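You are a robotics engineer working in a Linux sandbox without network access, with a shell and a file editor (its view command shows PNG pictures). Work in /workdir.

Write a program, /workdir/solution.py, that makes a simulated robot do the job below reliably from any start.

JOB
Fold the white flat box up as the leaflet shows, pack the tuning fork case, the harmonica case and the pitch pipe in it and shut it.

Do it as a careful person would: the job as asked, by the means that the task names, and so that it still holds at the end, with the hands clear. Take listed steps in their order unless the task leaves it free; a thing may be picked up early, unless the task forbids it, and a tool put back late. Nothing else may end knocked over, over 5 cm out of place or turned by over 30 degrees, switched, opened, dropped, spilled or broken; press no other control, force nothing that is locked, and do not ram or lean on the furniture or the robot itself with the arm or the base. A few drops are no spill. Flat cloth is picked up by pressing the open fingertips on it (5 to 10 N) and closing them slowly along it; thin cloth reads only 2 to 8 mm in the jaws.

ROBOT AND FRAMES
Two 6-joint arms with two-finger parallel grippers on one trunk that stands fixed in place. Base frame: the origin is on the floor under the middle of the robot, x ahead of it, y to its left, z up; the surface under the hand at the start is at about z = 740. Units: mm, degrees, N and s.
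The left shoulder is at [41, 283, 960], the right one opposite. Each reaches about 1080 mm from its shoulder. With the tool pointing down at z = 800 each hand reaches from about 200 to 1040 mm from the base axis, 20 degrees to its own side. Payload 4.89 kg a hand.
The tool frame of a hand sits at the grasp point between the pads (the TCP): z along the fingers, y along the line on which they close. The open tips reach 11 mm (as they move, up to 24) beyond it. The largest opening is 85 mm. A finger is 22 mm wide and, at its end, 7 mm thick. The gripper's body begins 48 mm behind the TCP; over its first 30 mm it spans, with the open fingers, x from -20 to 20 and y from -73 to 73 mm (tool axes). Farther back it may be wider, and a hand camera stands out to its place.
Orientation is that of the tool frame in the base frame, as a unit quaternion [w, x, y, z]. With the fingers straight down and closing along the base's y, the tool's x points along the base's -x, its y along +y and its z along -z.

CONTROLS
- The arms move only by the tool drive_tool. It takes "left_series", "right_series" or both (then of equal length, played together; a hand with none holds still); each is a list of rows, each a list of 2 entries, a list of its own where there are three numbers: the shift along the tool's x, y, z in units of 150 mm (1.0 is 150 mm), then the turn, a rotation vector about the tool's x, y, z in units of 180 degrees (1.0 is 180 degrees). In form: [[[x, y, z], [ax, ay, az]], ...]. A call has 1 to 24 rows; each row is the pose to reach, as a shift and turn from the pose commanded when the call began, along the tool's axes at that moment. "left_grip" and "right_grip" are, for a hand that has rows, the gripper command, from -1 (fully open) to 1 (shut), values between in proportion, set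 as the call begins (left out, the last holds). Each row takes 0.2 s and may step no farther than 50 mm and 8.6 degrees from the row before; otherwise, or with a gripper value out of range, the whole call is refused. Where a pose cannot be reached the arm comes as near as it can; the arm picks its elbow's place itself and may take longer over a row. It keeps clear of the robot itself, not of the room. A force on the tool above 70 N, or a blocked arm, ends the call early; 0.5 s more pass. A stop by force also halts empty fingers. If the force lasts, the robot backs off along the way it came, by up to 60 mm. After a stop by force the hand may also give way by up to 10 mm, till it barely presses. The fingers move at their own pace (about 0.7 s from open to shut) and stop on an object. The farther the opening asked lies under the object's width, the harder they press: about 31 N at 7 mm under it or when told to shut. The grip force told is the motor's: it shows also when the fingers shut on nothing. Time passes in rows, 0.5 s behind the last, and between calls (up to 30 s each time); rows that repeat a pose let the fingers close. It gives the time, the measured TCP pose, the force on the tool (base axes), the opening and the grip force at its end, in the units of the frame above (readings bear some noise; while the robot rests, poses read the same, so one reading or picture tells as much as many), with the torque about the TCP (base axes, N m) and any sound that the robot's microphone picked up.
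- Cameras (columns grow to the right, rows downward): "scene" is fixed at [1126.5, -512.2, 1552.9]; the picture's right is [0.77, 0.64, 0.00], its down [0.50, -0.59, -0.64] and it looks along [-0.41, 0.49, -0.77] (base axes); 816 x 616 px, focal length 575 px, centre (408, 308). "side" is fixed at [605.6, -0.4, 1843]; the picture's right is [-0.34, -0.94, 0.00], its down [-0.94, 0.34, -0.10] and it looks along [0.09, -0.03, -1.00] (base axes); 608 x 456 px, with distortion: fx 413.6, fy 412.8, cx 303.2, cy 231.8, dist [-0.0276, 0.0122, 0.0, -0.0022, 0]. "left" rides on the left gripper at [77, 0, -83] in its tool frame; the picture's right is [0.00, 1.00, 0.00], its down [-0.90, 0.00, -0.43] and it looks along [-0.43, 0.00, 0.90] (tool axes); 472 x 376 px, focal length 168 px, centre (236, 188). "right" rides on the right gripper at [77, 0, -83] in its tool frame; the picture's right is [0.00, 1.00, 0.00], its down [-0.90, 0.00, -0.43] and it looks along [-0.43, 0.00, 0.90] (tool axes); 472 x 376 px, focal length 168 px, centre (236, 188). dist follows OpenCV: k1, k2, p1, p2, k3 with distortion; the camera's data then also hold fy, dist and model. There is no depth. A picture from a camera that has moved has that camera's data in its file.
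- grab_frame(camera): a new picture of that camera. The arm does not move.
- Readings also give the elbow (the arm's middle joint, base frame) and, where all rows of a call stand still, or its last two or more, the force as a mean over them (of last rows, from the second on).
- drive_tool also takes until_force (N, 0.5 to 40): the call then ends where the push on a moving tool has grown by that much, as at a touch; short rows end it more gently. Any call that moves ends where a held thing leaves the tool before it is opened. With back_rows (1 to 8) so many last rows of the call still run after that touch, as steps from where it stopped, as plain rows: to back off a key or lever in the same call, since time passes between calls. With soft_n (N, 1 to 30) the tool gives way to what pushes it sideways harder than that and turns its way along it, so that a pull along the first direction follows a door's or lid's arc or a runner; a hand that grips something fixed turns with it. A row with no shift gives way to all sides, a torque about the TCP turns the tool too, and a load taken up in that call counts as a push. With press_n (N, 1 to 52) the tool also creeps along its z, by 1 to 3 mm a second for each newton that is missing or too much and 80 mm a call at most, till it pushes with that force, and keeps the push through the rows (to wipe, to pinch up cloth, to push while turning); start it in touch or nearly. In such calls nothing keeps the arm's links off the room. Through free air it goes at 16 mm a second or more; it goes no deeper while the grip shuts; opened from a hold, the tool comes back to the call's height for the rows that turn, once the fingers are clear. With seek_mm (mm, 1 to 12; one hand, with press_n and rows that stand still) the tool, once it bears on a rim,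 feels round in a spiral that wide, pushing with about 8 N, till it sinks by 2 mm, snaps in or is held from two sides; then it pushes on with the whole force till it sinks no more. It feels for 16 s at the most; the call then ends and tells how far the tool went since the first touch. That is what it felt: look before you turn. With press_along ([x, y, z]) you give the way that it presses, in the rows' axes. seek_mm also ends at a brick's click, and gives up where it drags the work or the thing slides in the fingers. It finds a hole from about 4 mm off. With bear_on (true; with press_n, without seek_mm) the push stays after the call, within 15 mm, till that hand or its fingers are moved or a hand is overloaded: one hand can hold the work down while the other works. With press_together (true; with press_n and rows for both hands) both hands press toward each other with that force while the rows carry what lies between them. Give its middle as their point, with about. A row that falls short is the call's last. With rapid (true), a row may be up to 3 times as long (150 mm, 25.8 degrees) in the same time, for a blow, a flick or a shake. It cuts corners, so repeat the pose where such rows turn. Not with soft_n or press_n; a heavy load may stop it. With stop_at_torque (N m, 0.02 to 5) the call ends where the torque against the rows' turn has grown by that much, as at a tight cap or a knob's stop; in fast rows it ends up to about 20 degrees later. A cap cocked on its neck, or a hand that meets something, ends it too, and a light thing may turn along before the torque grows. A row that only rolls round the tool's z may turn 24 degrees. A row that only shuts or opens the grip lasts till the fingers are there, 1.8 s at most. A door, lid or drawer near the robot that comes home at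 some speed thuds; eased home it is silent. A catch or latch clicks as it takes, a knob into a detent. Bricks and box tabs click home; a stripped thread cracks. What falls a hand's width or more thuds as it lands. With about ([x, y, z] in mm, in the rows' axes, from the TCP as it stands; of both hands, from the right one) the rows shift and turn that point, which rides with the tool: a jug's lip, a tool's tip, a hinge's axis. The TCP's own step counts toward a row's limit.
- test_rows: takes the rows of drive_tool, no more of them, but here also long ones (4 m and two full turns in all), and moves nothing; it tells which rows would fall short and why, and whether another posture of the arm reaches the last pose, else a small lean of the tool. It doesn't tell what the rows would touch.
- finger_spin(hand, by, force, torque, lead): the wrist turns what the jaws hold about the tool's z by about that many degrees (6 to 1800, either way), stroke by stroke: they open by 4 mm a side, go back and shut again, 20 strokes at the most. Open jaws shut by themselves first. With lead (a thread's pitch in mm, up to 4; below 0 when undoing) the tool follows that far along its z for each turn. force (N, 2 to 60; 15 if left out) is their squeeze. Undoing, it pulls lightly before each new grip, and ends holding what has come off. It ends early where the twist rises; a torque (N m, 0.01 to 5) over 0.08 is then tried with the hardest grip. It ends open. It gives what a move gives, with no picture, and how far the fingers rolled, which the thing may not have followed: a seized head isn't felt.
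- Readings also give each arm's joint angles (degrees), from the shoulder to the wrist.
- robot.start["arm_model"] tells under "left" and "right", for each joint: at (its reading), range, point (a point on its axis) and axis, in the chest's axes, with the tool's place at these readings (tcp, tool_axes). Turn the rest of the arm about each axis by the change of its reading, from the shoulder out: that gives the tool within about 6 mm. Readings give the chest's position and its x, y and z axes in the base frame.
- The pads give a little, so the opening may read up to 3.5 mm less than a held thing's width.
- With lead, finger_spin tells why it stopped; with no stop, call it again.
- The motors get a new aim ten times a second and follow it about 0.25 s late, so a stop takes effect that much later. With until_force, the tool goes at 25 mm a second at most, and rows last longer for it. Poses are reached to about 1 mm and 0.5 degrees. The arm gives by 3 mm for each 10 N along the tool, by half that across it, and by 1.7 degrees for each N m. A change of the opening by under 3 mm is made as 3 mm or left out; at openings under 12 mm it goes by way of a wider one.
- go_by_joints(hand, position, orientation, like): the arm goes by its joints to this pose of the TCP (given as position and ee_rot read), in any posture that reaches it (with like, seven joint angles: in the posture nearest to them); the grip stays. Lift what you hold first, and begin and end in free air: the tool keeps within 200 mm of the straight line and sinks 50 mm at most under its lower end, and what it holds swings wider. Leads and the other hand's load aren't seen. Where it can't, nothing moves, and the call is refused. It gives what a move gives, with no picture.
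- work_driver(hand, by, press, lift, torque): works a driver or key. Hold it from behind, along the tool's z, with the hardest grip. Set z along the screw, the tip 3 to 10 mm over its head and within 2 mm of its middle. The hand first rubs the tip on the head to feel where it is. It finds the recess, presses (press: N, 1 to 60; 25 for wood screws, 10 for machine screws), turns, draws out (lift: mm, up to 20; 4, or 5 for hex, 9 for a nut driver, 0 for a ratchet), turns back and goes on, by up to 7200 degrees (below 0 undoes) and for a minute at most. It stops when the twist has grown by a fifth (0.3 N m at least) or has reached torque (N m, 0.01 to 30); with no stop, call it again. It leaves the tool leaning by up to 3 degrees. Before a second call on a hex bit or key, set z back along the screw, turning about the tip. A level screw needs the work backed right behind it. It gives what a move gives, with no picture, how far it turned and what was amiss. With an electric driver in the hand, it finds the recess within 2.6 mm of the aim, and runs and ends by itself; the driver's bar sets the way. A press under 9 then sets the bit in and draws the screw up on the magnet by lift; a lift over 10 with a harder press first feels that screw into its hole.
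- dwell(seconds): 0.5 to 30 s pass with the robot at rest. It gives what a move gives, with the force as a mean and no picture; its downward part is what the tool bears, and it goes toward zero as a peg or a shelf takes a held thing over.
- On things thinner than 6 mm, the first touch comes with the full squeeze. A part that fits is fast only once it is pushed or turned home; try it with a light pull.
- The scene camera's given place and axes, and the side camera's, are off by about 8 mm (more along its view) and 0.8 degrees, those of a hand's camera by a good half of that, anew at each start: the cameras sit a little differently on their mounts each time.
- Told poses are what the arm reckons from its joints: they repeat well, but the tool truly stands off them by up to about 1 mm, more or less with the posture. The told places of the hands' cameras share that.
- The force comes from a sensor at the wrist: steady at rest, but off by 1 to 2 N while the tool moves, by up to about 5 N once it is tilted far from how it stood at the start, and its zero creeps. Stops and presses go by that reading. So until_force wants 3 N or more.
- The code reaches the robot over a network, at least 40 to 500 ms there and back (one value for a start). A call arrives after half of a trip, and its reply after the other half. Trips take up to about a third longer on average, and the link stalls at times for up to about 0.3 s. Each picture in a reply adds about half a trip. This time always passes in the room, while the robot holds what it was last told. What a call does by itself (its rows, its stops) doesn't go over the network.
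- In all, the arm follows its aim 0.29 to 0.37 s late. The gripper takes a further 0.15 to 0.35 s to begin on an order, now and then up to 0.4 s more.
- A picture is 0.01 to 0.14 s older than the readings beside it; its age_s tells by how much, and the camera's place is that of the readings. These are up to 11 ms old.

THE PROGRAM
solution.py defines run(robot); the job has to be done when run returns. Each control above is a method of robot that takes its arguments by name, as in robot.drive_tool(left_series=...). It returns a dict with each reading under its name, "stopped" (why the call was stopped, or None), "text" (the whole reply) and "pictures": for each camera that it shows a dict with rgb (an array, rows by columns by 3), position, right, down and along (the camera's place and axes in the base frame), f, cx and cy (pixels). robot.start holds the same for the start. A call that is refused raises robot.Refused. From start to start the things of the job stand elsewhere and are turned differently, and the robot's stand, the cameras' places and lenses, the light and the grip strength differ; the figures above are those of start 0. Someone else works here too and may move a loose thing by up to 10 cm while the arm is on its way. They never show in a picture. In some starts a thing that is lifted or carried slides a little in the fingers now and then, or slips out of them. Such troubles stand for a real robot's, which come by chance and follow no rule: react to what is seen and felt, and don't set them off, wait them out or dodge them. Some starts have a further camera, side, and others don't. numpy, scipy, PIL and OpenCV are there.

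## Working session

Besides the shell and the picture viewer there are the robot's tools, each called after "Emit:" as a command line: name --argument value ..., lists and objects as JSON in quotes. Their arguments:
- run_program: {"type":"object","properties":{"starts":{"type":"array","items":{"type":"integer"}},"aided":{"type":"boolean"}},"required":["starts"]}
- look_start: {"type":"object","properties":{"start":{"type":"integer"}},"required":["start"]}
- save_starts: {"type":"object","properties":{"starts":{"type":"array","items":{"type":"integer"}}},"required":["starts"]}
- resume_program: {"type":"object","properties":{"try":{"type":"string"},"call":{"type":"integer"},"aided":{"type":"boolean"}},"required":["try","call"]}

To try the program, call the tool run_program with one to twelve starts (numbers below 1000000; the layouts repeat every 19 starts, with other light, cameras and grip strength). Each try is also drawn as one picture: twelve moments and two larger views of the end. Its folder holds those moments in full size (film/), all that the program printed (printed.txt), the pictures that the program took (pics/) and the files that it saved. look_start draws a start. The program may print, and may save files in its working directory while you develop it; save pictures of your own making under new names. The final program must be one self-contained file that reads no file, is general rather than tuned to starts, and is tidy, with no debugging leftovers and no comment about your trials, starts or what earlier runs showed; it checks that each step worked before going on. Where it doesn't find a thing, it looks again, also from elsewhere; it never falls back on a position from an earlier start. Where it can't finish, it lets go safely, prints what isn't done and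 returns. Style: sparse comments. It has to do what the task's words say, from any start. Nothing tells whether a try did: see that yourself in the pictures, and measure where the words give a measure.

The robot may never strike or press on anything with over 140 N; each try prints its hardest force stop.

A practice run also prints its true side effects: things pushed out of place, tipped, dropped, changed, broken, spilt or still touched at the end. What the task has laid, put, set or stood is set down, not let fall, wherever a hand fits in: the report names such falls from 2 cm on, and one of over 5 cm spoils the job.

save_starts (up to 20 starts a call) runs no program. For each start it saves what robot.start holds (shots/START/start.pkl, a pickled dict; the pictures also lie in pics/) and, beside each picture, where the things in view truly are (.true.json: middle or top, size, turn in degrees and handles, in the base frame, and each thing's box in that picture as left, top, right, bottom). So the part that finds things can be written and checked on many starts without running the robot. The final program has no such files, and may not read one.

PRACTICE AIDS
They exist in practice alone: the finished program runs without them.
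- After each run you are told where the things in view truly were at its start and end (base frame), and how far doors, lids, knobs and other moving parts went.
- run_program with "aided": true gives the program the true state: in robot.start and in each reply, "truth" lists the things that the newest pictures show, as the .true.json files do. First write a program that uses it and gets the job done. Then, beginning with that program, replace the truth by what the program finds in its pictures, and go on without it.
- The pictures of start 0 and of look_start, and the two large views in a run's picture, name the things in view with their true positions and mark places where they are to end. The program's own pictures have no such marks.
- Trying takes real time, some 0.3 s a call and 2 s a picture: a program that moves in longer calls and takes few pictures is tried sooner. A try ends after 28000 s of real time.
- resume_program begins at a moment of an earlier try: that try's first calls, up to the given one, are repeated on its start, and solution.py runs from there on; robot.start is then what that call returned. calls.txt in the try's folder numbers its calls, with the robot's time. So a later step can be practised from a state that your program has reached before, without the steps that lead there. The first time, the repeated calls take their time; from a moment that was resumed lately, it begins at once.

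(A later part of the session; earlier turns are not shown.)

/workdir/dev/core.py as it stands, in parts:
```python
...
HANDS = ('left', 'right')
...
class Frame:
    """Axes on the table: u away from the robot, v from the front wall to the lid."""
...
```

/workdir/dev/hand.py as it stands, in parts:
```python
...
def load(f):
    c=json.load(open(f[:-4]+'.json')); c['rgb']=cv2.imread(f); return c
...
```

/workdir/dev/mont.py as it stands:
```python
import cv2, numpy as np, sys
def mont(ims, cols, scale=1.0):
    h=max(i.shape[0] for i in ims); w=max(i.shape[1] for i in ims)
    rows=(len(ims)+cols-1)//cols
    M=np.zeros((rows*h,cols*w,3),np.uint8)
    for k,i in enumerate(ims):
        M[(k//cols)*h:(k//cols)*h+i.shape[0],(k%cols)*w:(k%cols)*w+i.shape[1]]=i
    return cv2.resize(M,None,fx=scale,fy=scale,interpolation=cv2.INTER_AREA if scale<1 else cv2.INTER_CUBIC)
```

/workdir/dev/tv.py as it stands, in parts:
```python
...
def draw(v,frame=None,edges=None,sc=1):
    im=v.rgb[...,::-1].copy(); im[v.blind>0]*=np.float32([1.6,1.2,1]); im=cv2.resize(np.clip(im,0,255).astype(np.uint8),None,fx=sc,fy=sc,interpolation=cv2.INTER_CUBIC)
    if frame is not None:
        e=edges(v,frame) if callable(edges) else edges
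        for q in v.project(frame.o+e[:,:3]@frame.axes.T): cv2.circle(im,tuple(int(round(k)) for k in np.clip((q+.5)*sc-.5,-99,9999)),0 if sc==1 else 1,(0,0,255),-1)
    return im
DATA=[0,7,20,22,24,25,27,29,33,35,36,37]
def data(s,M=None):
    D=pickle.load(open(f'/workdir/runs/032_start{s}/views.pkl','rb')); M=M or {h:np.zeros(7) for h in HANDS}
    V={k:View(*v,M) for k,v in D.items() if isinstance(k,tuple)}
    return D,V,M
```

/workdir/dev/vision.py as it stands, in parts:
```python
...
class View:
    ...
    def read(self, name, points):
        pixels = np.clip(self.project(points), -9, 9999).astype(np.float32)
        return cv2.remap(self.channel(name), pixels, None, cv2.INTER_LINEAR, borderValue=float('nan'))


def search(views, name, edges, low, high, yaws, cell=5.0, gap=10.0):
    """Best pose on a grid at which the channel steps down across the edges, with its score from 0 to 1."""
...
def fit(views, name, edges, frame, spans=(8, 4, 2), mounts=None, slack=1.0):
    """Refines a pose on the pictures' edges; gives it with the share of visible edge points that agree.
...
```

```bash
cd /workdir; cat > dev/t7.py <<'E'
exec(open('/workdir/dev/tv.py').read())
cal=pickle.load(open('dev/cal.pkl','rb')); ims=[]
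def tent(half,slope,top=120):
    rows=[(0,v,0,-1,0) for v in np.linspace(-half+5,half-5,24)]
    rows+=[(z*slope,sg*half,z,0,sg) for sg in (-1,1) for z in range(12,top+1,12)]
    return np.array(rows,float)
for s in DATA:
    D,V,M=data(s,cal[s][0]); b=Frame(*cal[s][1:]); A=[V['A',h] for h in HANDS]; al=[V[k,h] for k in ('A','B1','B2','B3') for h in HANDS]
    best=[]
    for half,slope in ((215,.64),(200,.64),(230,.64),(215,.5),(215,.8)):
        t=time.time(); sc,f=search(al,'light',tent(half,slope),(750,-350),(1150,350),range(-30,31,3)); best.append('%.2f'%sc)
        if len(best)==1: g,ag=fit(al,'light',tent(half,slope),f,(14,8,4),slack=2)
    print(s,s%19,best,g.o[:2],'%.1f %.2f'%(g.heading,ag),'%.1f'%(time.time()-t))
    if s in (0,25,24,20): ims+=[draw(V[k,h],g,tent(215,.64,260)) for k,h in (('A','left'),('A','right'),('B1','right'),('B2','left'))]
cv2.imwrite('/workdir/dev/m1.png',mont(ims,4))
E
python3 dev/t7.py
```

```text
0 0 ['0.93', '0.83', '0.72', '0.93', '0.91'] [1046.   -27.2] 1.0 0.89 1.5
7 7 ['0.97', '0.89', '0.73', '0.97', '0.96'] [1028.7   83.3] -4.6 0.84 1.4
20 1 ['0.74', '0.70', '0.66', '0.77', '0.73'] [1044.1   12.8] 16.1 0.83 1.4
22 3 ['0.89', '0.78', '0.71', '0.91', '0.89'] [995.9  34.8] -0.5 0.95 1.4
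24 5 ['0.97', '0.86', '0.75', '0.97', '0.97'] [ 995.3 -145.3] 5.6 0.98 1.5
25 6 ['0.97', '0.74', '0.74', '0.98', '0.85'] [845.7 150.3] -9.1 0.83 1.4
27 8 ['0.92', '0.76', '0.70', '0.95', '0.89'] [998.6  86.4] 9.9 0.92 1.4
29 10 ['0.94', '0.76', '0.70', '0.96', '0.89'] [897.   77.8] 16.9 0.90 1.4
33 14 ['0.93', '0.80', '0.65', '0.95', '0.86'] [944.8 -62.7] -11.5 0.81 1.3
35 16 ['0.98', '0.76', '0.72', '0.98', '0.96'] [985.3 -33.4] -6.1 0.84 1.4
36 17 ['0.88', '0.78', '0.74', '0.91', '0.86'] [1044.1 -199.1] 5.9 0.93 1.4
37 18 ['0.98', '0.77', '0.74', '0.98', '0.93'] [934.3 102.1] -1.0 0.85 1.5
```

View /workdir/dev/m1.png

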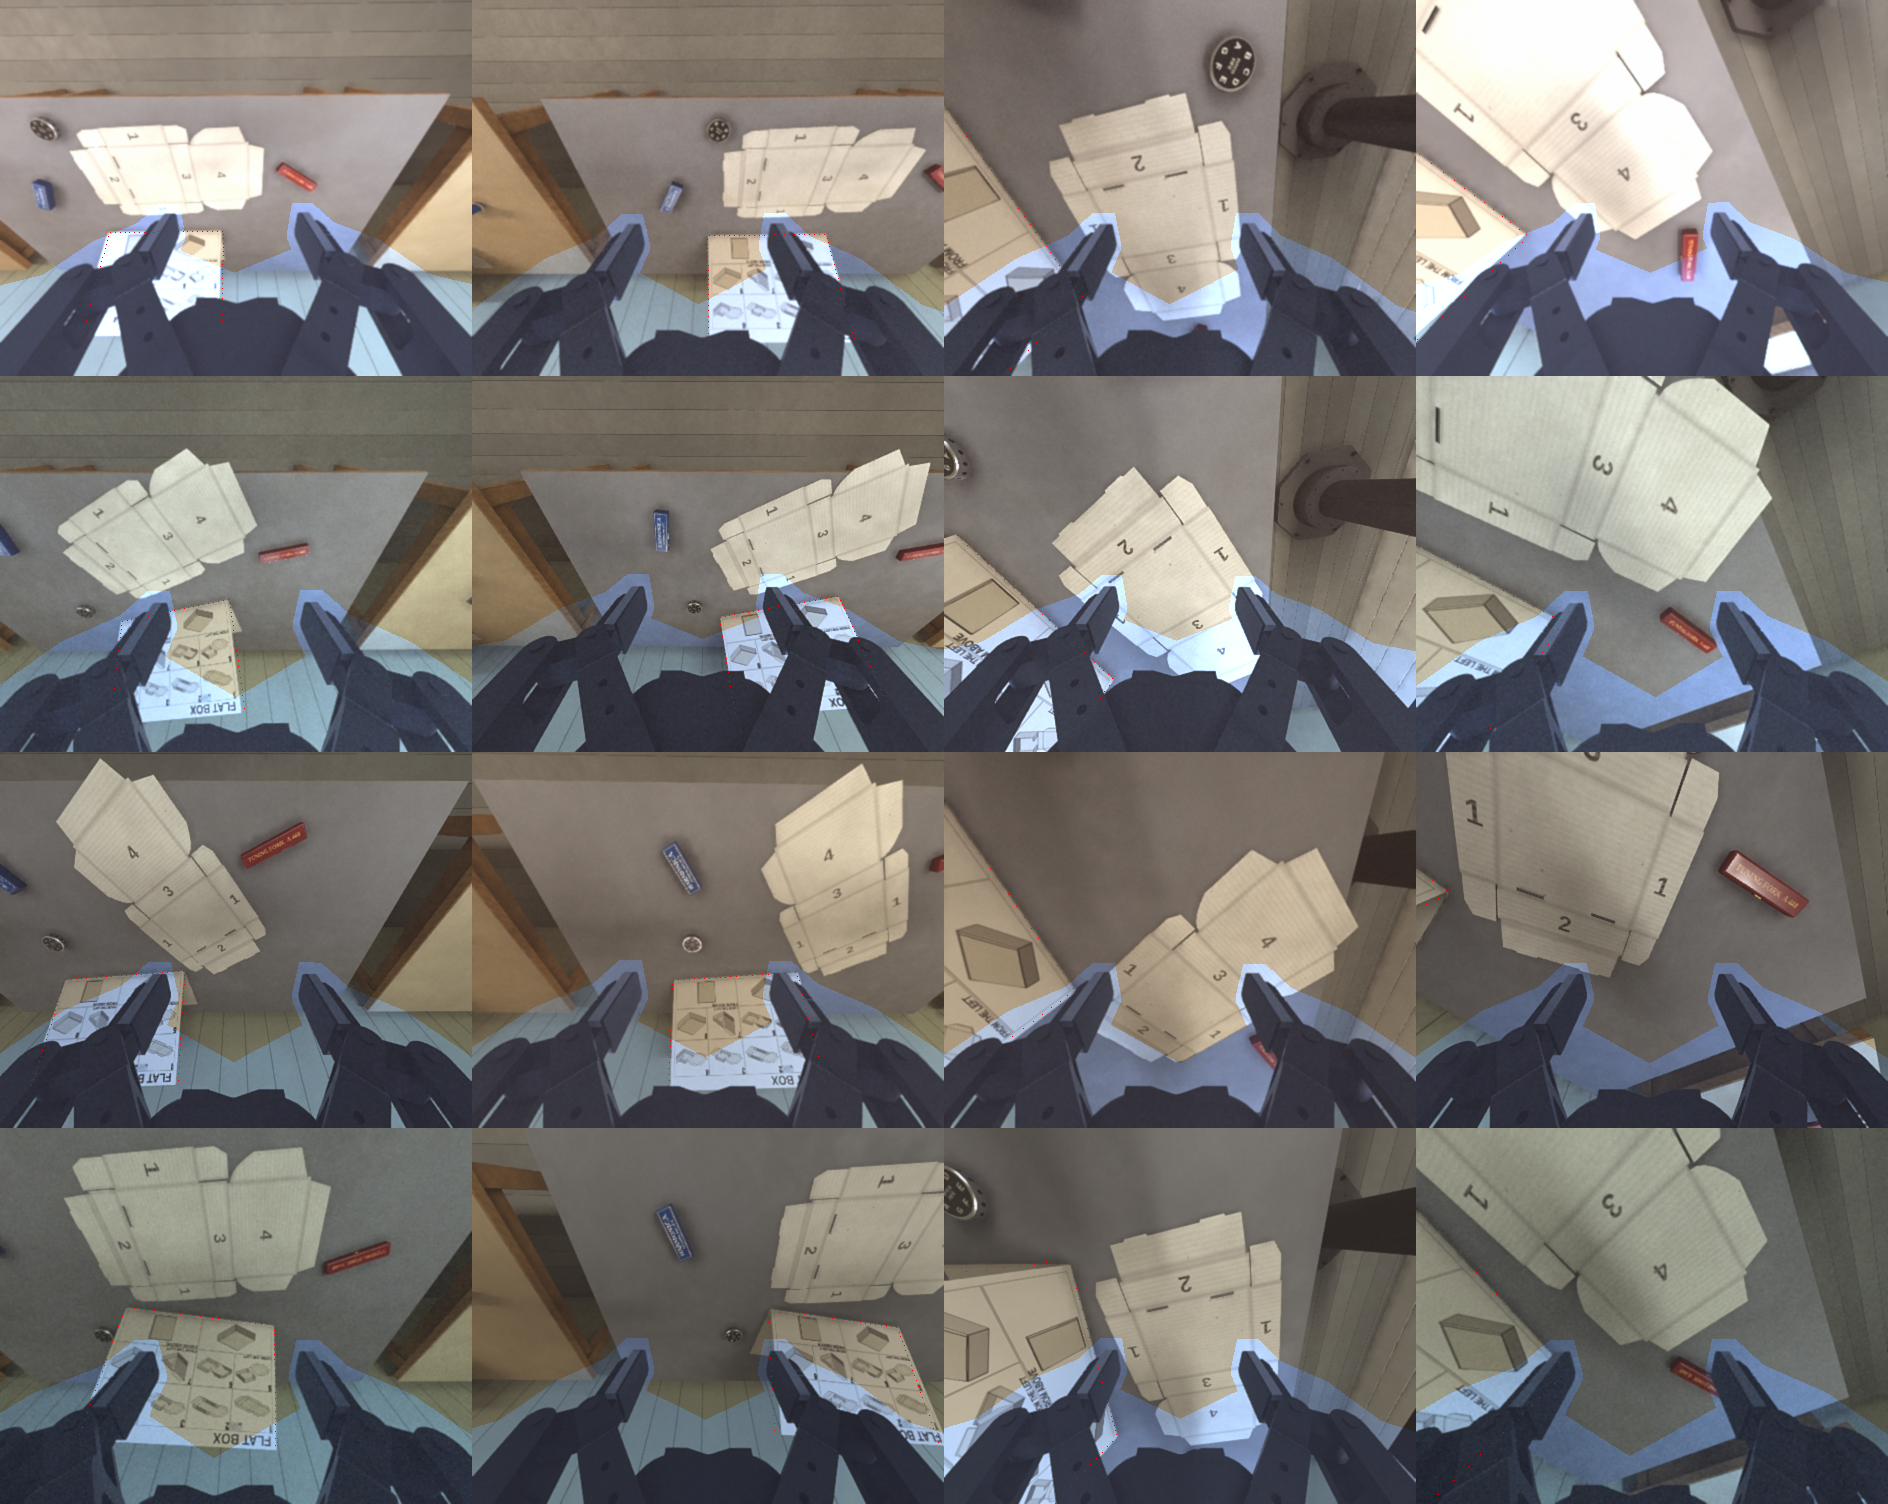

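```bash
cd /workdir; cut -c1-210 runs/031_start2/printed.txt; echo; cut -c1-200 runs/029_start2/printed.txt
```

```text
== shut 0
pushed    #3 t410 l[  0.2 -81.2  96.1] F[-0.3 -7.9  2.7] r[-0.3 52.2 66.1] F[-0.2  6.5 -0.1] | bw=86 lbe~89 llw=92 lid=78 lf=90 rbe=89 rlw=91 d[0.  1.4] 0.0
79        #5 t412 l[  0.2 -83.4  82.5] F[ 1.6 -3.4  1.3] r[ 0.2 51.7 58.1] F[-0.7  4.4  3.9] | bw=86 lbe~89 llw=91 lid=82 lf=92 rbe=89 rlw=91 d[0.  2.4] 0.0
in        #7 t415 l[  -0.1 -106.4  114.3] F[ 0.1  0.2 -0.2] r[-0.2 50.8 57.7] F[1.2 1.4 2.7] | bw=86 lbe~89 llw=91 lid=83 lf=92 rbe=89 rlw=91 d[0.  1.4] 0.0
home      #10 t421 l[  0.3 -64.6  67. ] F[-2.7  0.  11. ] r[-0.5 50.5 57.3] F[0.1 0.5 0.6] | bw=88 lbe~89 llw=90 lid=95 lf=85 rbe=89 rlw=90 d[0.  0.4] 0.0
pressed   #12 t423 l[  0.3 -64.8  66.5] F[-6.3 -0.5 26.2] r[-0.6 50.4 57.4] F[0.1 0.5 0.4] | bw=88 lbe~89 llw=90 lid=95 lf=85 rbe=89 rlw=90 d[0.  0.4] 0.0
F off     #14 t426 r[-0.1 50.3 57. ] F[0.4 0.6 0.6] | bw=88 lbe~89 llw=90 lid=95 lf=85 rbe=89 rlw=90 d[0.  0.4] 0.0
free      #16 t429 r[ -0.2  65.4 127.2] F[0.3 0.7 0.2] | bw=88 lbe~89 llw=90 lid=95 lf=85 rbe=89 rlw=90 d[0.  0.4] 0.0
later     #18 t438 | bw=88 lbe~89 llw=90 lid=95 lf=85 rbe=89 rlw=90 d[0.  0.4] 0.0
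later     #19 t444 | bw=88 lbe~89 llw=90 lid=95 lf=85 rbe=89 rlw=90 d[0.  0.4] 0.0

== drag 0
dragged   #3 t8 l[ -0.6 -45.1  27.5] F[ 6.5 -1.2 14.5] r[ 20.4 234.5  27.6] F[ 7.1  0.9 16.8] |  d[10.9 -0.6] -0.5
dragged   #7 t15 l[ -0.5 -44.7  27.5] F[ 5.8 -2.  12.5] r[ 19.5 234.   27.8] F[ 4.2  0.5 13.4] |  d[ 4.9 -0.4] -0.4
== sides 8
creased 4.3 #15 t32 l[-153.2  -24.5   28.5] F[-0.1  0.3  0.4] | rs=16 d[ 5.6 -0. ] -0.5
lifted    #17 t36 l[-136.   -24.9   53.6] F[-4.8 -0.1 -1.7] | rs=46 d[ 5.6 -0.2] -0.5
top       #18 t40 l[-64.5 -24.3  38.8] F[-8.8 -0.9 24.3] | rbe=-79 rfe=-79 rs=161 d[ 5.6 -0.2] -0.5
rest      #19 t42 l[-125.2  -26.    56.9] F[0.  0.  0.1] | rbe=-38 rfe=-38 rs=84 d[ 5.4 -0.2] -0.7
creased 2.9 #26 t58 l[153.8 -24.1  24. ] F[-0.8  0.3  2.2] | ls=12 rbe=-38 rfe=-38 rs=84 d[-2.8  0.1] 0.4
lifted    #28 t62 l[139.8 -24.4  49.1] F[ 4.3 -1.1 -1.9] | ls=44 rbe=-38 rfe=-38 rs=84 d[-2.6 -0.4] 0.6
top       #29 t66 l[ 67.8 -24.8  39.4] F[-0.1 -1.3 22.3] | lbe=-75 lfe=-75 ls=160 rbe=-38 rfe=-38 rs=84 d[-2.6 -0.8] 0.6
rest      #30 t68 l[124.2 -25.2  55.1] F[-0.3  0.4 -0.3] | lbe=-37 lfe=-37 ls=83 rbe=-38 rfe=-38 rs=84 d[-2.4 -0.8] 0.7
== ears 30
ear       #35 t81 l[-80.  -43.7  42.9] F[-0.4  0.3  0.4] | lbe=-37 lfe=-37 ls=83 rbe=-38 rfe=144 rs=89 d[-0.   0.8] 0.0
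ear       #39 t91 l[ 80.8 -43.4  42. ] F[1.1 0.1 0.9] | lbe=-37 lfe=146 ls=90 rbe=-38 rfe=76 rs=82 d[ 0.2 -0. ] 0.2
w9.6      #45 t107 r[-94.1  42.9  42.4] F[2.  0.4 0.3] | lbe=-37 lfe=77 ls=82 rbe=172 rfe=76 rs=89 d[-0.1  1.1] -0.1
w9.3      #50 t119 r[94.3 44.5 43. ] F[-4.2  1.2  2.4] | lbe=172 lfe=77 ls=89 rbe=93 rfe=76 rs=80 d[0.6 1.1] 0.3
== front 52
creased 1.8 #59 t141 l[  -0.4 -193.9   25.5] F[-0.2 -0.2  0.5] | iw=2 lfe=77 ls=80 rfe=76 rs=80 wt=10 d[2.  2.8] -0.0
lifted    #61 t146 l[  -0.3 -168.9   78.1] F[ 0.3 -2.7 -1. ] | fw=22 iw=9 lfe=77 ls=80 rfe=76 rs=80 wt=22 d[2. 2.] -0.0
top       #62 t149 l[ -0.1 -80.6 108.6] F[-0.2 -1.6  2.3] | fw=80 iw=10 lfe=87 ls=78 rfe=87 rs=77 wt=32 d[2. 2.] -0.0
rest      #63 t151 l[   0.2 -169.8   69.5] F[-0.4 -0.2  0.7] | fw=38 iw=3 lfe=77 ls=78 rfe=76 rs=77 wt=16 d[2.  1.7] -0.0
w2.9      #66 t158 l[   0.6 -133.9   54.3] F[-0.5 -1.2  1.4] | fw=40 iw=-1 lfe=77 ls=78 rfe=76 rs=77 wt=13 d[2.  1.3] -0.0
bend w3.2 #67 t161 l[  -0.  -101.3   51.7] F[-2.5 -0.4  3.9] | fw=36 iw=13 lfe=77 ls=78 rfe=76 rs=77 wt=83 d[2.1 1. ] 0.2
rest      #70 t166 l[   0.1 -122.6  129.3] F[-0.3 -0.2 -0.3] | fw=38 iw=2 lfe=77 ls=78 rfe=76 rs=77 wt=42 d[2.1 1. ] 0.2
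== roll 70
over      #72 t175 l[  0.6 -41.5  75.5] F[-0.5 -3.6  7. ] | fw=91 iw=11 lfe=103 ls=88 rfe=103 rs=88 wt=79 d[2.3 0.7] 0.3
over      #74 t181 l[  0.4 -41.7  73.6] F[ 0.4 -2.8  5.6] | fw=91 iw=10 lfe=96 ls=89 rfe=96 rs=89 wt=84 d[2.3 0.7] 0.3
down      #75 t182 l[  0.5 -38.   66.6] F[-0.4 -0.8  5. ] | fw=91 iw=12 lfe=92 ls=90 rfe=94 rs=90 wt=95 d[2.3 0.7] 0.3
in        #76 t183 l[  1.  -37.9  57.5] F[1.  0.4 7.6] | fw=91 iw=25 lfe=92 ls=90 rfe=93 rs=90 wt=98 d[2.3 0.7] 0.3
== tuck 76
tuck      #79 t190 l[ -0.3 -60.7  29. ] F[-0.3 14.5  0.2] | fw=90 iw=108 lfe=90 ls=90 rfe=90 rs=90 wt=70 d[ 2.3 -1. ] 0.3
tuck      #80 t192 l[ -0.2 -62.7  28.9] F[-0.9 18.5 -0.2] | fw=90 iw=106 lfe=90 ls=90 rfe=90 rs=90 wt=74 d[ 2.3 -1.3] 0.3
tuck      #81 t193 l[ -0.3 -63.6  29. ] F[ 0.4 26.2 -1.3] | fw=90 iw=106 lfe=90 ls=90 rfe=90 rs=90 wt=75 d[ 2.3 -2.3] 0.3
tuck      #82 t194 l[ -0.4 -65.3  28.7] F[-0.1 31.  -1.3] | fw=90 iw=105 lfe=90 ls=90 rfe=90 rs=90 wt=75 d[ 1.9 -4. ] 0.6
== seat 83
  ! #85 ['heard: click, click']
seat      #85 t200 l[  0.1 -72.7  74.8] F[-6.1 -0.2 16.1] | fw=90 iw=92 lfe=90 ls=90 rfe=90 rs=90 wt=87 d[ 2.4 -3.3] 0.5
free      #86 t201 l[ -1.4 -73.8 107.9] F[-0.   0.1 -0.3] | fw=89 iw=92 lfe=90 ls=90 rfe=90 rs=90 wt=87 d[ 2.4 -3.3] 0.5
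== wings 86
creased 1.6 #93 t219 r[-145.3  225.4   27.8] F[-0.4  0.1  0.6] | lbe=93 rbe=93 rlw=19 d[1.5 3.5] 0.1
lifted    #95 t223 r[-129.6  225.4   47.2] F[-4.5  1.6 -2.1] | lbe=93 rbe=93 rlw=46 d[1.5 3.5] 0.1
top       #96 t227 r[-71.2 225.3  31.1] F[-4.4  0.2  7.5] | lbe=93 rbe=93 rlw=172 d[1.5 3.5] 0.1
rest      #97 t229 r[-119.2  225.3   50.7] F[-0.1 -0.   0.3] | lbe=93 rbe=93 rlw=92 d[1.5 3.5] 0.1
creased 2.6 #104 t246 r[140.4 224.3  24.3] F[-0.8  0.9  1.5] | lbe=93 llw=11 rbe=93 rlw=92 d[-0.8 -0.6] -0.2
lifted    #106 t250 r[131.  224.3  43.8] F[ 4.8  1.  -2. ] | lbe=93 llw=42 rbe=93 rlw=92 d[-0.8 -0. ] -0.2
top       #107 t254 r[ 70.5 225.1  31.2] F[2.4 0.2 7. ] | lbe=93 llw=172 rbe=93 rlw=92 d[-0.8 -0. ] -0.2
rest      #108 t256 r[118.3 224.8  49.7] F[-0.1  0.1  0.1] | lbe=93 llw=92 rbe=93 rlw=92 d[-0.8 -0. ] -0.2
creased 0.6 #115 t273 r[ -0.  334.6  25.8] F[-0.2  0.5  0.1] | lbe=93 llw=92 lf=15 rbe=93 rlw=92 d[ 0.6 -0.6] -0.2
lifted    #117 t277 r[ -0.7 322.5  45.7] F[-0.6  4.9 -2.3] | lbe=93 llw=92 lf=44 rbe=93 rlw=92 d[ 0.6 -0.6] -0.2
top       #118 t280 r[  0.4 282.2  53.2] F[-1.1  4.   0.9] | lbe=93 llw=92 lf=114 rbe=93 rlw=92 d[ 0.6 -0.6] -0.2
rest      #119 t282 r[ -0.4 323.8  39.7] F[-0.2  0.1  0. ] | lbe=93 llw=92 lf=58 rbe=93 rlw=92 d[ 0.6 -0.6] -0.2
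== pack 119
got30.1   #126 t295 l[ 141.8 -272.8   28.9] F[-0.2  0.1 -0.5] | lbe=93 llw=92 lf=58 rbe~93 rlw=92 d[0. 0.] 0.0
got33.9   #135 t315 r[286.5 525.6  27.3] F[-0.7  0.7  0.2] | lbe=93 llw=92 lf=58 rbe=93 rlw~92 d[ 0.1 -0. ] 0.0
  ! #136 ['stopped in row 15 (right hand): the held thing left the tool; the commanded pose is now the measured one']
got33.9   #141 t325 r[145.6 297.   28.5] F[-0.9  0.7  0.4] | lbe=93 llw=92 lf=58 rbe~93 rlw=92 d[0. 0.] -0.0
got54.1   #150 t345 r[ 30.1 477.9  25.2] F[-0.2  0.9  0.6] | lbe~93 llw=92 lf=58 rbe~93 rlw=92 d[0. 0.] 0.0
{'tuning fork case': array([-13.9,  51.6,  13. ]), 'harmonica case': array([-30.5, -25.5,  15. ]), 'pitch pipe': array([54.4,  2. , 12. ])}
== raise_lid 155
over      #158 t363 r[ -0.3 325.2  69.7] F[-0.4  0.8 -0.2] | lbe~93 llw=92 lf=58 rbe~93 rlw=91 d[0. 0.] 0.0
round     #160 t365 r[  0.6 307.7  39.8] F[-0.2  0.8  0.6] | lbe~93 llw=92 lf=58 rbe~93 rlw=91 d[0. 0.] 0.0
w9.6 2.9  #161 t367 l[ -0.7 -77.9  42. ] F[-0.4  0.5  0. ] r[  0.6 307.8  40. ] F[-0.1  0.4  1.1] | lbe~93 llw=92 lf=57 rbe~93 rlw=91 d[-0.   0.6] -0.0
lid up    #163 t370 l[ -0.8 -78.2  42. ] F[-0.3 -0.3 -0.2] r[  0.1 135.9 237.6] F[0.9 3.4 2.8] | lbe~93 llw=92 lid=12 lf=26 rbe~93 rlw=91 d[-0.6 -0.3] -0.3
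down      #165 t372 r[  0.4 228.8 169.6] F[0.2 2.  1.7] | lbe~93 llw=92 lid=4 lf=66 rbe~93 rlw=91 d[ 0.4 -0.3] -0.3
  stale back wall
rest      #171 t376 r[  0.7 218.2 213.1] F[-0.2  0.2 -0.2] | lbe=93 llw=92 lid=-1 lf=58 rbe=93 rlw=91 d[0.4 0.7] -0.3
== turn_lid 171
54        #174 t386 r[ -0.  210.8 158.7] F[ 0.6  1.4 -0.5] | lbe=92 llw=92 lid=6 lf=58 rbe=93 rlw=91 d[0.4 0.7] -0.3
68        #176 t390 l[ -0.7 -78.   42. ] F[-0.8 -0.4 -0.1] r[  0.2 166.9 182.7] F[ 0.3  1.3 -0.1] | lbe=92 llw=92 lid=9 lf=58 rbe=93 rlw=91 d[0.4 0.7] -0.3
open      #178 t392 l[ -0.7 -78.   42. ] F[-0.8 -0.7 -0.2] r[  0.6 158.9 165. ] F[-0.5  1.6  0.4] | bw=76 lbe~92 llw=92 lid=9 lf=58 rbe=93 rlw=91 d[0.4 0.7] -0.3
18        #180 t395 l[ -0.7 -78.1  41.9] F[-0.8 -1.1 -0.3] r[ -0.4 105.3 122.9] F[-0.4  1.6  1.4] | bw=91 lbe=92 llw=92 lid=17 lf=58 rbe=93 rlw=91 d[0.4 0.7] -0.3
72        #185 t404 l[   0.  -109.2   43.7] F[ 0.8 -0.1  0.7] r[-0.9 50.6 66.7] F[-0.   2.1  1.6] | bw=91 lbe=92 llw=92 lid=70 lf=58 rbe=93 rlw=91 d[-0.6 -3.3] -0.3
== shut 185
pushed    #189 t410 l[  1.1 -83.7  96.5] F[ 0.5 -3.8  0.6] r[-0.9 51.  66.6] F[0.7 3.1 0.9] | bw=86 lbe=89 llw=92 lid=77 lf=85 rbe=89 rlw=91 d[-0.6 -0.3] -0.3
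78        #192 t413 l[  1.2 -86.9  83.5] F[ 0.  -6.3  7.6] r[-1.  51.1 62.4] F[-2.2  6.8 12.3] | bw=86 lbe=89 llw=91 lid=79 lf=85 rbe=89 rlw=91 d[-0.6  0.7] -0.3
in        #194 t416 l[   0.5 -106.4  114.4] F[ 0.  -0.4  0.2] r[-0.9 50.8 62.3] F[-1.7  5.6 12.4] | bw=86 lbe=89 llw=91 lid=79 lf=85 rbe=89 rlw=91 d[-0.6  0.7] -0.3
home      #197 t422 l[  0.4 -64.5  76.1] F[0.8 0.2 2.1] r[-1.1 49.8 57.1] F[0.4 1.1 0.3] | bw=87 lbe=89 llw=91 lid=92 lf=-11 rbe=89 rlw=91 d[-0.6  0.7] -0.3
F off     #200 t424 r[-1.1 49.8 57.3] F[0.4 0.9 0.9] | bw=87 lbe=89 llw=91 lid=82 lf=-6 rbe=89 rlw=91 d[-0.6  0.7] -0.3
free      #202 t427 r[ -0.2  64.8 127.5] F[-0.2  0.3 -0.1] | bw=86 lbe=89 llw=91 lid=77 lf=-4 rbe=89 rlw=91 d[-0.6  0.7] -0.3
later     #204 t436 | bw=49 lbe=89 llw=91 lid=51 lf=-2 rbe~89 rlw=91 d[-0.6  0.7] -0.3
later     #205 t442 | bw=49 lbe=89 llw=91 lid=51 lf=-2 rbe~89 rlw=91 d[-0.6  0.7] -0.3
```

```bash
cd /workdir; for s in 9 11 12 13 15; do echo "-- $s"; sed -n '/== front/,/== wings/p' runs/029_start$s/printed.txt | grep -v '^==' | sed 's/lfe[=~][0-9]* //; s/rfe[=~][0-9]* //; s/ls[=~][0-9]* //; s/rs[=~][0-9]* //; s/#[0-9]* t[0-9]* //' | cut -c1-130 | head -19; done
```

```text
-- 9
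creased 3.4 r[  -0.5 -191.3   26.9] F[0.6 0.1 0.3] | iw=2 wt=10 d[1.9 3.5] 0.1
lifted    r[  -0.6 -165.6   78.3] F[ 0.7 -2.5 -1.1] | fw=23 iw=10 wt=22 d[2.1 3.3] 0.1
top       r[ -0.4 -79.4 108.1] F[ 0.9 -1.9  1.3] | fw=86 iw=8 wt=20 d[2.2 2.7] -0.1
rest      r[   0.4 -167.7   69.8] F[ 0.5  0.1 -0.1] | fw=41 iw=3 wt=11 d[2.2 2.7] -0.1
w3.0      r[  -0.4 -133.9   54.8] F[-0.1  1.2  0.3] | fw=40 iw=2 wt=10 d[2.8 2.4] 0.0
bend w3.0 r[  -0.  -102.8   53.8] F[-3.3 -4.9  7.4] | fw=37 iw=57 wt=39 d[2.7 1.7] 0.0
rest      r[  -0.  -122.5  128.8] F[ 0.4 -0.  -0.6] | fw=40 iw=26 wt=17 d[3.  1.7] 0.1
over      r[  2.2 -43.4  80.1] F[-0.2 -9.3 16.9] | fw=94 iw=55 wt=30 d[3.  1.7] 0.1
over      r[  0.9 -41.9  77. ] F[-0.2 -3.6  9. ] | fw=92 iw=59 wt=36 d[3.2 1.6] -0.1
down      r[  1.6 -40.3  76.1] F[-2.6 -7.5 21.3] | fw=92 iw=59 wt=36 d[3.2 1.6] -0.1
over      r[  0.6 -42.2  75.3] F[ 0.1 -2.4  7.1] | fw=91 iw=62 wt=38 d[3.2 1.6] -0.1
down      r[  1.7 -38.6  70.6] F[ 0.7 -1.1  9.9] | fw=91 iw=76 wt=33 d[3.2 1.6] -0.1
in        r[  1.7 -38.2  63.9] F[ 0.4  0.9 17.6] | fw=91 iw=90 wt=31 d[3.2 1.6] -0.1
tuck      r[ -0.7 -59.8  28.2] F[-0.1 16.7 -0.1] | fw=91 iw=125 wt=53 d[2.3 0.1] -0.2
tuck      r[ -0.3 -61.1  27.7] F[ 1.1 20.7  0. ] | fw=91 iw=122 wt=57 d[ 2.4 -0.6] -0.4
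tuck      r[ -0.8 -61.9  27.7] F[ 1.8 25.7 -0.1] | fw=91 iw=122 wt=58 d[ 2.3 -0.9] -0.2
tuck      r[ -1.6 -63.6  27.6] F[ 1.7 31.5 -0.4] | fw=91 iw=121 wt=58 d[ 1.8 -3.3] -0.7
seat      r[ -0.4 -73.5  43. ] F[0.2 0.2 0.6] | fw=40 iw=69 wt=29 d[ 2.2 -2.6] -1.0
seat      r[ -0.3 -72.4  26. ] F[-3.5  0.7 22.1] | fw=38 iw=70 wt=30 d[ 2.6 -2.6] -0.8
-- 11
creased 2.1 r[  -0.1 -193.6   25.5] F[-0.  -0.6  0.8] | iw=2 wt=8 d[1.3 2.4] -0.0
lifted    r[  -0.5 -169.3   77.1] F[-0.4 -3.1  0.2] | fw=24 iw=9 wt=18 d[1.8 1.9] -0.0
top       r[  0.2 -80.8 108.5] F[ 0.7 -2.4  1.3] | fw=88 iw=7 wt=17 d[2.  1.9] -0.2
rest      r[  -0.1 -169.6   69.8] F[-0.2  0.  -0.4] | fw=42 iw=2 wt=9 d[2.  1.6] -0.2
w2.8      r[   0.4 -133.6   55.8] F[-1.6 -1.   0.7] | fw=42 iw=2 wt=8 d[1.9 0.9] -0.2
bend w3.1 r[   0.3 -101.5   51.2] F[-1.5 -2.2  4.8] | fw=35 iw=14 wt=84 d[1.9 0.9] -0.2
rest      r[   0.6 -121.7  128.3] F[ 0.4 -0.4 -0.1] | fw=40 iw=2 wt=42 d[1.9 0.6] -0.2
over      r[  1.6 -42.   75.4] F[ 0.4 -5.8  8.5] | fw=91 iw=11 wt=79 d[1.9 0.6] -0.2
over      r[  0.8 -42.4  74. ] F[ 0.  -3.5  6.4] | fw=91 iw=10 wt=84 d[2.1 0.6] -0.3
down      r[  1.2 -38.7  66.7] F[ 0.7 -1.7  6.7] | fw=91 iw=15 wt=92 d[2.1 0.6] -0.3
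in        r[  1.2 -38.8  57.3] F[-0.1  0.1  8.1] | fw=91 iw=26 wt=99 d[2.1 0.6] -0.3
tuck      r[ -0.1 -60.3  29.3] F[ 1.  13.7  2.3] | fw=90 iw=108 wt=70 d[ 2.5 -1.1] -0.5
tuck      r[ -0.1 -62.5  29. ] F[ 1.4 16.7  2.1] | fw=90 iw=108 wt=72 d[ 2.5 -1.4] -0.5
tuck      r[ -0.2 -63.3  29.2] F[ 1.4 25.2 -0.7] | fw=90 iw=107 wt=74 d[ 2.5 -2.1] -0.5
tuck      r[ -0.4 -64.9  29.1] F[ 0.6 30.  -0.8] | fw=90 iw=106 wt=74 d[ 2.4 -3.8] -0.5
  ! #89 ['heard: click, click']
seat      r[  0.1 -72.4  75. ] F[-5.  -0.8 15.7] | fw=90 iw=92 wt=87 d[ 2.4 -3.4] -0.5
free      r[ -1.1 -73.5 107.5] F[ 0.5  0.2 -1.2] | fw=89 iw=92 wt=87 d[ 2.4 -3.4] -0.5
-- 12
creased 3.2 l[   0.2 -192.6   25.6] F[0.4 0.2 0.9] | iw=2 wt=9 d[1.1 2.7] -0.0
lifted    l[  -0.5 -167.6   77.8] F[ 0.6 -2.3 -0.3] | fw=24 iw=9 wt=20 d[1.7 2.3] 0.2
top       l[ -0.2 -79.1 107.6] F[-0.  -1.9  3.1] | fw=83 iw=9 wt=28 d[1.7 1.9] 0.2
rest      l[   0.3 -168.8   70.9] F[ 1.3 -0.1  0.9] | fw=39 iw=3 wt=15 d[1.7 1.9] 0.2
w2.8      l[  -0.1 -134.    54.8] F[0.1 0.7 0. ] | fw=40 wt=12 d[2.1 1.6] -0.0
bend w2.8 l[   0.4 -101.3   50.8] F[-1.9 -1.1  5.4] | fw=34 iw=14 wt=84 d[2.1 0.9] -0.0
rest      l[  -0.2 -121.2  128.6] F[0.7 0.1 0.1] | fw=38 iw=2 wt=42 d[2.1 0.9] -0.0
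over      l[  0.4 -42.3  75.5] F[ 0.7 -4.4  8.7] | fw=91 iw=10 wt=80 d[2.1 0.9] -0.0
over      l[  0.3 -42.4  73.2] F[ 0.6 -2.7  6.4] | fw=91 iw=9 wt=86 d[2.1 0.9] -0.0
down      l[  0.4 -38.2  68.1] F[ 1.1 -1.3  7.6] | fw=91 iw=15 wt=91 d[2.1 0.9] -0.0
in        l[  0.2 -38.6  55.8] F[-0.3  0.4  5.7] | fw=90 iw=31 wt=98 d[2.1 0.9] -0.0
tuck      l[ -0.7 -59.9  29.3] F[-0.5 15.6  2.6] | fw=90 iw=109 wt=70 d[ 2.4 -0.4] 0.3
tuck      l[ -0.8 -61.5  28.9] F[ 1.1 20.  -0.5] | fw=90 iw=106 wt=75 d[ 2.4 -0.8] 0.3
tuck      l[ -1.2 -62.5  29. ] F[ 2.3 26.9 -0.8] | fw=90 iw=105 wt=75 d[ 2.  -1.4] 0.5
tuck      l[ -1.4 -64.4  28.9] F[ 1.6 31.9 -0.7] | fw=90 iw=105 wt=76 d[ 1.9 -3.4] 0.5
  ! #89 ['heard: click, click']
seat      l[ -0.2 -72.9  75.3] F[-1.5  0.1 16.2] | fw=90 iw=93 wt=86 d[ 1.9 -3.1] 0.5
free      l[ -0.9 -73.5 107.6] F[0.3 0.8 0.5] | fw=89 iw=93 wt=86 d[ 1.9 -3.1] 0.5
-- 13
creased 1.8 r[  -1.  -193.6   26.7] F[0.  0.1 0.7] | iw=3 wt=7 d[1.9 2.6] -0.3
lifted    r[  -0.5 -169.5   78.3] F[-1.3 -2.8 -0.8] | fw=24 iw=10 wt=16 d[2.4 2.1] -0.5
top       r[  0.  -80.8 108.6] F[ 0.9 -1.8  3. ] | fw=80 iw=11 wt=29 d[2.4 2.1] -0.5
rest      r[  -0.  -170.7   70.1] F[0.4 0.2 0.8] | fw=38 iw=4 wt=14 d[2.4 1.8] -0.5
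w3.1      r[  -0.4 -133.2   54.8] F[-2.7 -0.7  2.6] | fw=41 wt=11 d[3.  1.5] -0.1
bend w3.1 r[   0.1 -101.2   51.2] F[-0.7 -3.8  3.5] | fw=36 iw=14 wt=82 d[3.2 1.1] -0.3
rest      r[  -0.6 -121.6  129.2] F[-0.3 -0.3  0. ] | fw=38 iw=3 wt=41 d[3.2 1.1] -0.3
over      r[  0.7 -41.8  76. ] F[ 0.9 -4.3  7.4] | fw=91 iw=12 wt=76 d[3.3 0.8] -0.5
over      r[  1.  -42.2  75.3] F[ 0.8 -3.7  5.6] | fw=91 iw=10 wt=80 d[3.3 0.8] -0.5
down      r[  1.3 -39.3  71.8] F[-0.9 -4.6 11.2] | fw=91 iw=17 wt=81 d[3.3 0.8] -0.5
in        r[  0.6 -38.3  59.2] F[-0.  -0.4  8.1] | fw=91 iw=22 wt=98 d[3.3 0.8] -0.5
tuck      r[ -0.5 -59.3  31.5] F[ 1.4 15.5  3.2] | fw=90 iw=107 wt=70 d[ 2.9 -0.5] -0.7
tuck      r[ -0.7 -61.5  31.1] F[-0.7 17.   3.6] | fw=90 iw=106 wt=74 d[ 2.9 -0.5] -0.7
tuck      r[ -0.5 -62.3  31.1] F[ 0.4 23.6  2.1] | fw=90 iw=105 wt=75 d[ 2.9 -1.2] -0.7
tuck      r[ -0.4 -63.2  31.1] F[ 0.9 30.4  0.5] | fw=90 iw=105 wt=76 d[ 2.9 -1.5] -0.7
  ! #89 ['heard: click, click']
seat      r[ -0.4 -73.4  74.6] F[-4.2 -0.9 16. ] | fw=90 iw=93 wt=86 d[ 3.3 -1.5] -0.5
free      r[ -0.3 -73.8 107.1] F[0.5 0.1 0.1] | fw=89 iw=93 wt=86 d[ 3.3 -1.5] -0.5
-- 15
creased 1.9 r[  -0.7 -193.5   24.9] F[-0.6  0.1  0.5] | iw=3 wt=10 d[1.7 1.7] -0.3
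lifted    r[  -1.1 -167.8   76.7] F[-0.6 -2.  -0.5] | fw=24 iw=10 wt=21 d[1.7 1.6] -0.3
top       r[  0.1 -80.6 107.7] F[-0.1 -1.7  1.6] | fw=87 iw=8 wt=19 d[1.7 0.9] -0.3
rest      r[  -0.2 -169.7   70. ] F[-0.6  0.1  0.5] | fw=42 iw=3 wt=10 d[1.7 0.9] -0.3
w3.1      r[   0.1 -134.3   54.9] F[ 0.4  0.2 -0.8] | fw=42 iw=2 wt=9 d[2.7 0.6] -0.3
bend w3.1 r[   0.7 -101.8   51.8] F[ 0.8 -0.1  5.4] | fw=36 iw=14 wt=82 d[2.7 0.2] -0.3
rest      r[   0.4 -121.6  129.6] F[-0.5 -0.3 -0.1] | fw=40 iw=2 wt=41 d[2.7 0.2] -0.3
over      r[  0.3 -41.7  75.7] F[-0.2 -3.4  6.6] | fw=91 iw=12 wt=77 d[ 2.6 -0.1] -0.3
over      r[  0.6 -42.5  74.7] F[-0.5 -3.3  6.6] | fw=91 iw=11 wt=80 d[ 2.6 -0.1] -0.3
down      r[  0.5 -38.7  68.8] F[ 0.5 -2.   8.7] | fw=91 iw=19 wt=85 d[ 2.6 -0.1] -0.3
in        r[  0.4 -37.5  57.9] F[-0.3  0.6  7.1] | fw=90 iw=23 wt=98 d[ 2.6 -0.1] -0.3
tuck      r[ -0.6 -59.9  29.2] F[-1.3 13.6  1.3] | fw=90 iw=107 wt=70 d[ 2.3 -1.1] -0.8
tuck      r[ -0.7 -62.7  29. ] F[-0.2 14.4  0.6] | fw=90 iw=108 wt=72 d[ 2.3 -1.4] -0.8
tuck      r[ -0.7 -63.2  28.9] F[-0.5 21.1  0.6] | fw=90 iw=107 wt=73 d[ 2.3 -1.8] -0.8
tuck      r[ -0.9 -64.2  29.1] F[ 0.1 28.5  0.6] | fw=90 iw=106 wt=74 d[ 2.3 -2.4] -0.8
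  ! #89 ['heard: click, click']
seat      r[  0.4 -73.1  74.7] F[-1.6 -0.5 13.9] | fw=90 iw=93 wt=86 d[ 2.3 -2.4] -0.8
free      r[ -0.9 -73.2 105.7] F[-0.3 -0.2  0.4] | fw=89 iw=93 wt=86 d[ 2.3 -2.4] -0.8
```

```bash
cd /workdir; cat runs/*/printed.txt | grep -a '  ! #' | sed 's/^  ! #[0-9]* //; s/[0-9][0-9.]*/N/g' | sort | uniq -c | sort -rn | head -24 | cut -c1-260; head -12 runs/029_start2/calls.txt | cut -c1-250; grep -h -i "someone\|moved by" runs/*/*.txt | head -5; python3 -c "
import pickle;d=pickle.load(open('shots/0/start.pkl','rb'));print(list(d))"
```

```text
     17 ['stops so far: N, the hardest at N N']
      9 ['stopped in row N (left hand): the held thing left the tool; the commanded pose is now the measured one']
      7 ['heard: click, click']
      3 ['stopped in row N (right hand): the held thing left the tool; the commanded pose is now the measured one']
      2 ['stopped in row N (left hand): the force on the tool passed its limit at N N (the readings are from after the stop); the commanded']
      1 ['stops so far: N, the hardest at N N', 'stopped in row N (right hand): the force on the tool passed its limit at N N (the readings are from after the stop); the commande']
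1 2.4 s drive_tool
2 4.5 s drive_tool
3 7.8 s drive_tool
4 9.2 s drive_tool
5 11.0 s drive_tool
6 13.2 s drive_tool
7 15.3 s drive_tool
8 16.6 s drive_tool
9 18.0 s drive_tool
10 20.9 s drive_tool
11 23.0 s drive_tool
12 24.9 s drive_tool
['stopped', 'text', 'time', 'left_position', 'left_ee_rot', 'left_ft_force', 'left_torque', 'left_width', 'left_gripper_force', 'left_joint angles', 'left_elbow', 'right_position', 'right_ee_rot', 'right_ft_force', 'right_torque', 'right_width', 'right_gripper_force', 'right_joint angles', 'right_elbow', 'chest position', 'chest axes', 'pictures', 'arm_model']
```

```bash
cd /workdir; grep -a -h -o ".\{0,140\}as much as was asked.\{0,140\}" runs/*/printed.txt | sed 's/[0-9][0-9.]*/N/g' | sort | uniq -c | sort -rn | head -5; grep -a -h -o ".\{0,100\}\(out of reach\|blocked\).\{0,140\}" runs/*/printed.txt | head -4; sed -n '/== wings/,/== pack/p' runs/029_start{9,11,13,15,12}/printed.txt | grep -a 'lifted\|top\|creased' | sed 's/#[0-9]* t[0-9]* //; s/lbe[=~][0-9-]* //; s/rbe[=~][0-9-]* //' | cut -c1-110 | head -40; grep -a -h '^lifted\|^top' runs/029_start{9,11,13,15,12}/printed.txt | grep -a -v 'fw=\|lw=' | sed 's/#[0-9]* t[0-9]* //' | cut -c1-60 | head -22
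```

```text
      4    ! ["stopped in row N (right hand): the force on the tool changed by as much as was asked; the commanded pose now lies on the row's line, as far along as t"]
      2 stopped in row N (right hand): the force on the tool changed by as much as was asked; the commanded 
      1 stopped in row N (right hand): the force on the tool changed by as much as was asked; the commanded
      1 d by as much as was asked; the commanded pose now lies on the row's line, as far along as the tool got"]
      1 [N, N, N], [N, N, N], [-N, -N, N], N)] set() stopped in row N (right hand): the force on the tool changed by as much as was asked; the commanded pose now lies on the row's line, as far along as the tool got
left hand out of reach, approached as far as the arm can: row 4 (row 4: joint 3 at its end (1 is at the shoulder); short by 25.0 mm and 0.0 degrees)
   ! ['left hand out of reach, approached as far as the arm can: row 12 (row 12: joint 3 at its end (1 is at the shoulder); short by 12.0 mm and 3.0 degrees)']
   ! ['left hand out of reach, approached as far as the arm can: row 1 (row 1: joint 3 at its end (1 is at the shoulder); short by 21.0 mm and 0.0 degrees)']
creased 0.3 l[-144.5  224.8   28.9] F[-0.3  0.3  1.1] | llw=14 d[1.4 2.8] -0.3
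lifted    l[-130.5  225.    48. ] F[-4.9  0.1 -2.1] | llw=43 d[1.4 2.8] -0.3
top       l[-70.6 224.3  31.9] F[ 0.9 -0.5  5. ] | llw=170 d[1.4 2.8] -0.3
creased 2.7 l[141. 224.  24.] F[-1.   0.8  3.6] | llw=89 rlw=12 d[-1.2  0. ] 0.4
lifted    l[131.2 224.3  42.7] F[ 4.2 -1.1 -2.2] | llw=89 rlw=41 d[-1.4  0. ] 0.2
top       l[ 69.8 224.6  30.7] F[-0.6 -0.1  5.2] | llw=89 rlw=172 d[-1.4  0. ] 0.2
creased 0.4 l[ -0.4 334.6  25.8] F[-0.6  0.3  0.8] | llw=89 lf=15 rlw=91 d[ 0.6 -0.4] 0.1
lifted    l[ -0.3 323.   44.2] F[ 0.2  4.4 -2. ] | llw=89 lf=44 rlw=91 d[ 0.6 -0.4] 0.1
top       l[  0.5 281.9  54.4] F[-0.8  4.5  1.7] | llw=89 lf=114 rlw=91 d[ 0.6 -0.4] 0.1
creased 0.7 l[-148.   225.    26.8] F[0.4 0.5 0.3] | llw=4 d[1.3 1.8] -0.3
lifted    l[-127.4  224.5   48.2] F[-0.4  0.2 -0.4] | llw=5 d[1.3 1.8] -0.3
top       l[-72.6 225.6  27.2] F[-0.9 -0.3  0.4] | llw=5 d[1.3 1.8] -0.3
creased 2.5 l[142.2 224.2  23.6] F[-0.8 -0.3  2.1] | llw=5 rlw=12 d[-1.2  0. ] 0.4
lifted    l[129.8 224.1  43.3] F[ 5.2  0.3 -2.5] | llw=5 rlw=44 d[-1.2  0. ] 0.4
top       l[ 70.8 225.1  30.4] F[-0.3  1.9  6. ] | llw=5 rlw=172 d[-1.2  0. ] 0.4
creased 0.1 l[ -0.6 334.4  26.1] F[ 0.1 -0.   0.3] | llw=5 lf=16 rlw=91 d[ 1.  -0.4] 0.0
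lifted    l[ -1.1 321.5  45.2] F[ 0.6  3.9 -2.2] | llw=5 lf=46 rlw=91 d[ 1.  -0.4] 0.0
top       l[  0.2 283.1  54.2] F[-1.   3.   2.1] | llw=5 lf=112 rlw=91 d[ 1.  -0.4] 0.0
creased 3.4 l[-141.7  224.9   28.5] F[-0.  -0.6 -0.5] | llw=17 d[3.4 1.8] -0.3
lifted    l[-126.3  224.6   47.9] F[-4.3 -0.8 -2.6] | llw=45 d[3.4 1.8] -0.3
top       l[-68.  224.4  30.8] F[-0.  -0.5  5.4] | llw=172 d[3.4 1.8] -0.3
creased 2.9 l[141.7 224.   24. ] F[-1.6 -1.   1.8] | llw=91 rlw=13 d[-1.8  0. ] 0.4
lifted    l[130.5 224.   42.2] F[ 5.5 -1.1 -2.8] | llw=91 rlw=42 d[-1.8  0. ] 0.4
top       l[ 70.  224.1  31. ] F[ 0.8 -0.7  3.8] | llw=91 rlw=172 d[-1.8  0. ] 0.4
creased 0.3 l[  0.7 338.1  26.3] F[-0.3  0.1 -0.6] | llw=91 lf=7 rlw=91 d[ 0.6 -0. ] -0.0
lifted    l[  0.8 325.3  46.2] F[-0.8  7.1 -1.6] | llw=91 lf=36 rlw=91 d[ 0.6 -0. ] -0.0
top       l[  0.2 282.3  53.5] F[-1.2  3.8  1.1] | llw=91 lf=113 rlw=91 d[ 0.6 -0. ] -0.0
creased 1.3 r[-143.4  225.    29. ] F[ 0.4 -0.4  0.2] | rlw=18 d[2.1 3.5] 0.2
lifted    r[-128.6  224.8   47.8] F[-3.7 -0.3 -2.7] | rlw=46 d[2.1 3.5] 0.2
top       r[-69.3 225.   31. ] F[0.1 0.9 6. ] | rlw=172 d[2.1 3.5] 0.2
creased 3.3 r[143.1 224.5  24.2] F[-0.3  0.1  1.9] | llw=12 rlw=90 d[-1.8 -0.4] -0.4
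lifted    r[130.  224.3  43.6] F[ 5.2 -0.5 -3.4] | llw=42 rlw=90 d[-1.8 -0.4] -0.4
top       r[ 69.6 225.1  30.9] F[ 0.9 -0.4  6.4] | llw=172 rlw=90 d[-1.8 -0.4] -0.4
creased 0.6 r[  0.7 334.6  26.8] F[ 0.2 -0.   0. ] | llw=91 lf=14 rlw=90 d[-0. -1.] 0.0
lifted    r[  0.2 322.1  45.1] F[ 0.9  4.  -2.4] | llw=91 lf=43 rlw=90 d[ 0.6 -1. ] -0.2
top       r[  0.7 281.8  54.1] F[0.6 4.2 0.3] | llw=91 lf=113 rlw=90 d[ 0.6 -1. ] -0.2
lifted    r[-137.4  -24.6   53.4] F[-3.9  0.9 -1.9] | ls=45 
top       r[-65.9 -24.9  38.8] F[-2.7 -0.2 18.6] | lbe=-75 l
lifted    r[139.  -24.1  48.4] F[ 3.1  0.2 -1.7] | lbe=-35 l
top       r[ 68.1 -24.5  42.2] F[ 3.7 -0.2 20.9] | lbe=-35 l
lifted    r[-136.   -24.9   55.2] F[-4.4  0.2 -0.3] | ls=45 
top       r[-65.5 -24.4  38.6] F[-6.7 -1.  23.6] | lbe=-78 l
lifted    r[140.4 -24.5  49.3] F[ 4.  -0.6 -1.6] | lbe=-38 l
top       r[ 67.4 -24.7  40. ] F[ 2.3 -1.  19.1] | lbe=-38 l
lifted    r[-137.1  -24.9   54.1] F[-3.9  0.4 -2.8] | ls=43 
top       r[-65.3 -24.   38.6] F[-8.7 -2.2 21.9] | lbe=-78 l
lifted    r[141.2 -24.9  47.6] F[ 4.8 -0.2 -1.8] | lbe=-37 l
top       r[ 67.4 -24.2  39.6] F[ 1.7 -1.6 22.5] | lbe=-37 l
lifted    r[-135.5  -24.9   53.8] F[-4.2  0.1 -1.9] | ls=46 
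top       r[-65.1 -24.5  38.6] F[-8.1 -1.6 19.9] | lbe=-77 l
lifted    r[139.2 -24.1  48.1] F[ 4.5 -0.9 -2. ] | lbe=-37 l
top       r[ 68.3 -24.1  40.9] F[ 1.9 -0.2 18.2] | lbe=-37 l
lifted    l[-133.3  -25.1   53.7] F[-4.1  0.2 -1.4] | rs=48 
top       l[-64.3 -24.4  38.9] F[-7.7 -1.3 24.4] | rbe=-79 r
lifted    l[141.5 -24.2  47.5] F[ 5.  -0.4 -1.7] | ls=41 rbe
top       l[ 68.2 -24.7  39.6] F[ 3.3 -0.6 21.1] | lbe=-73 l
```

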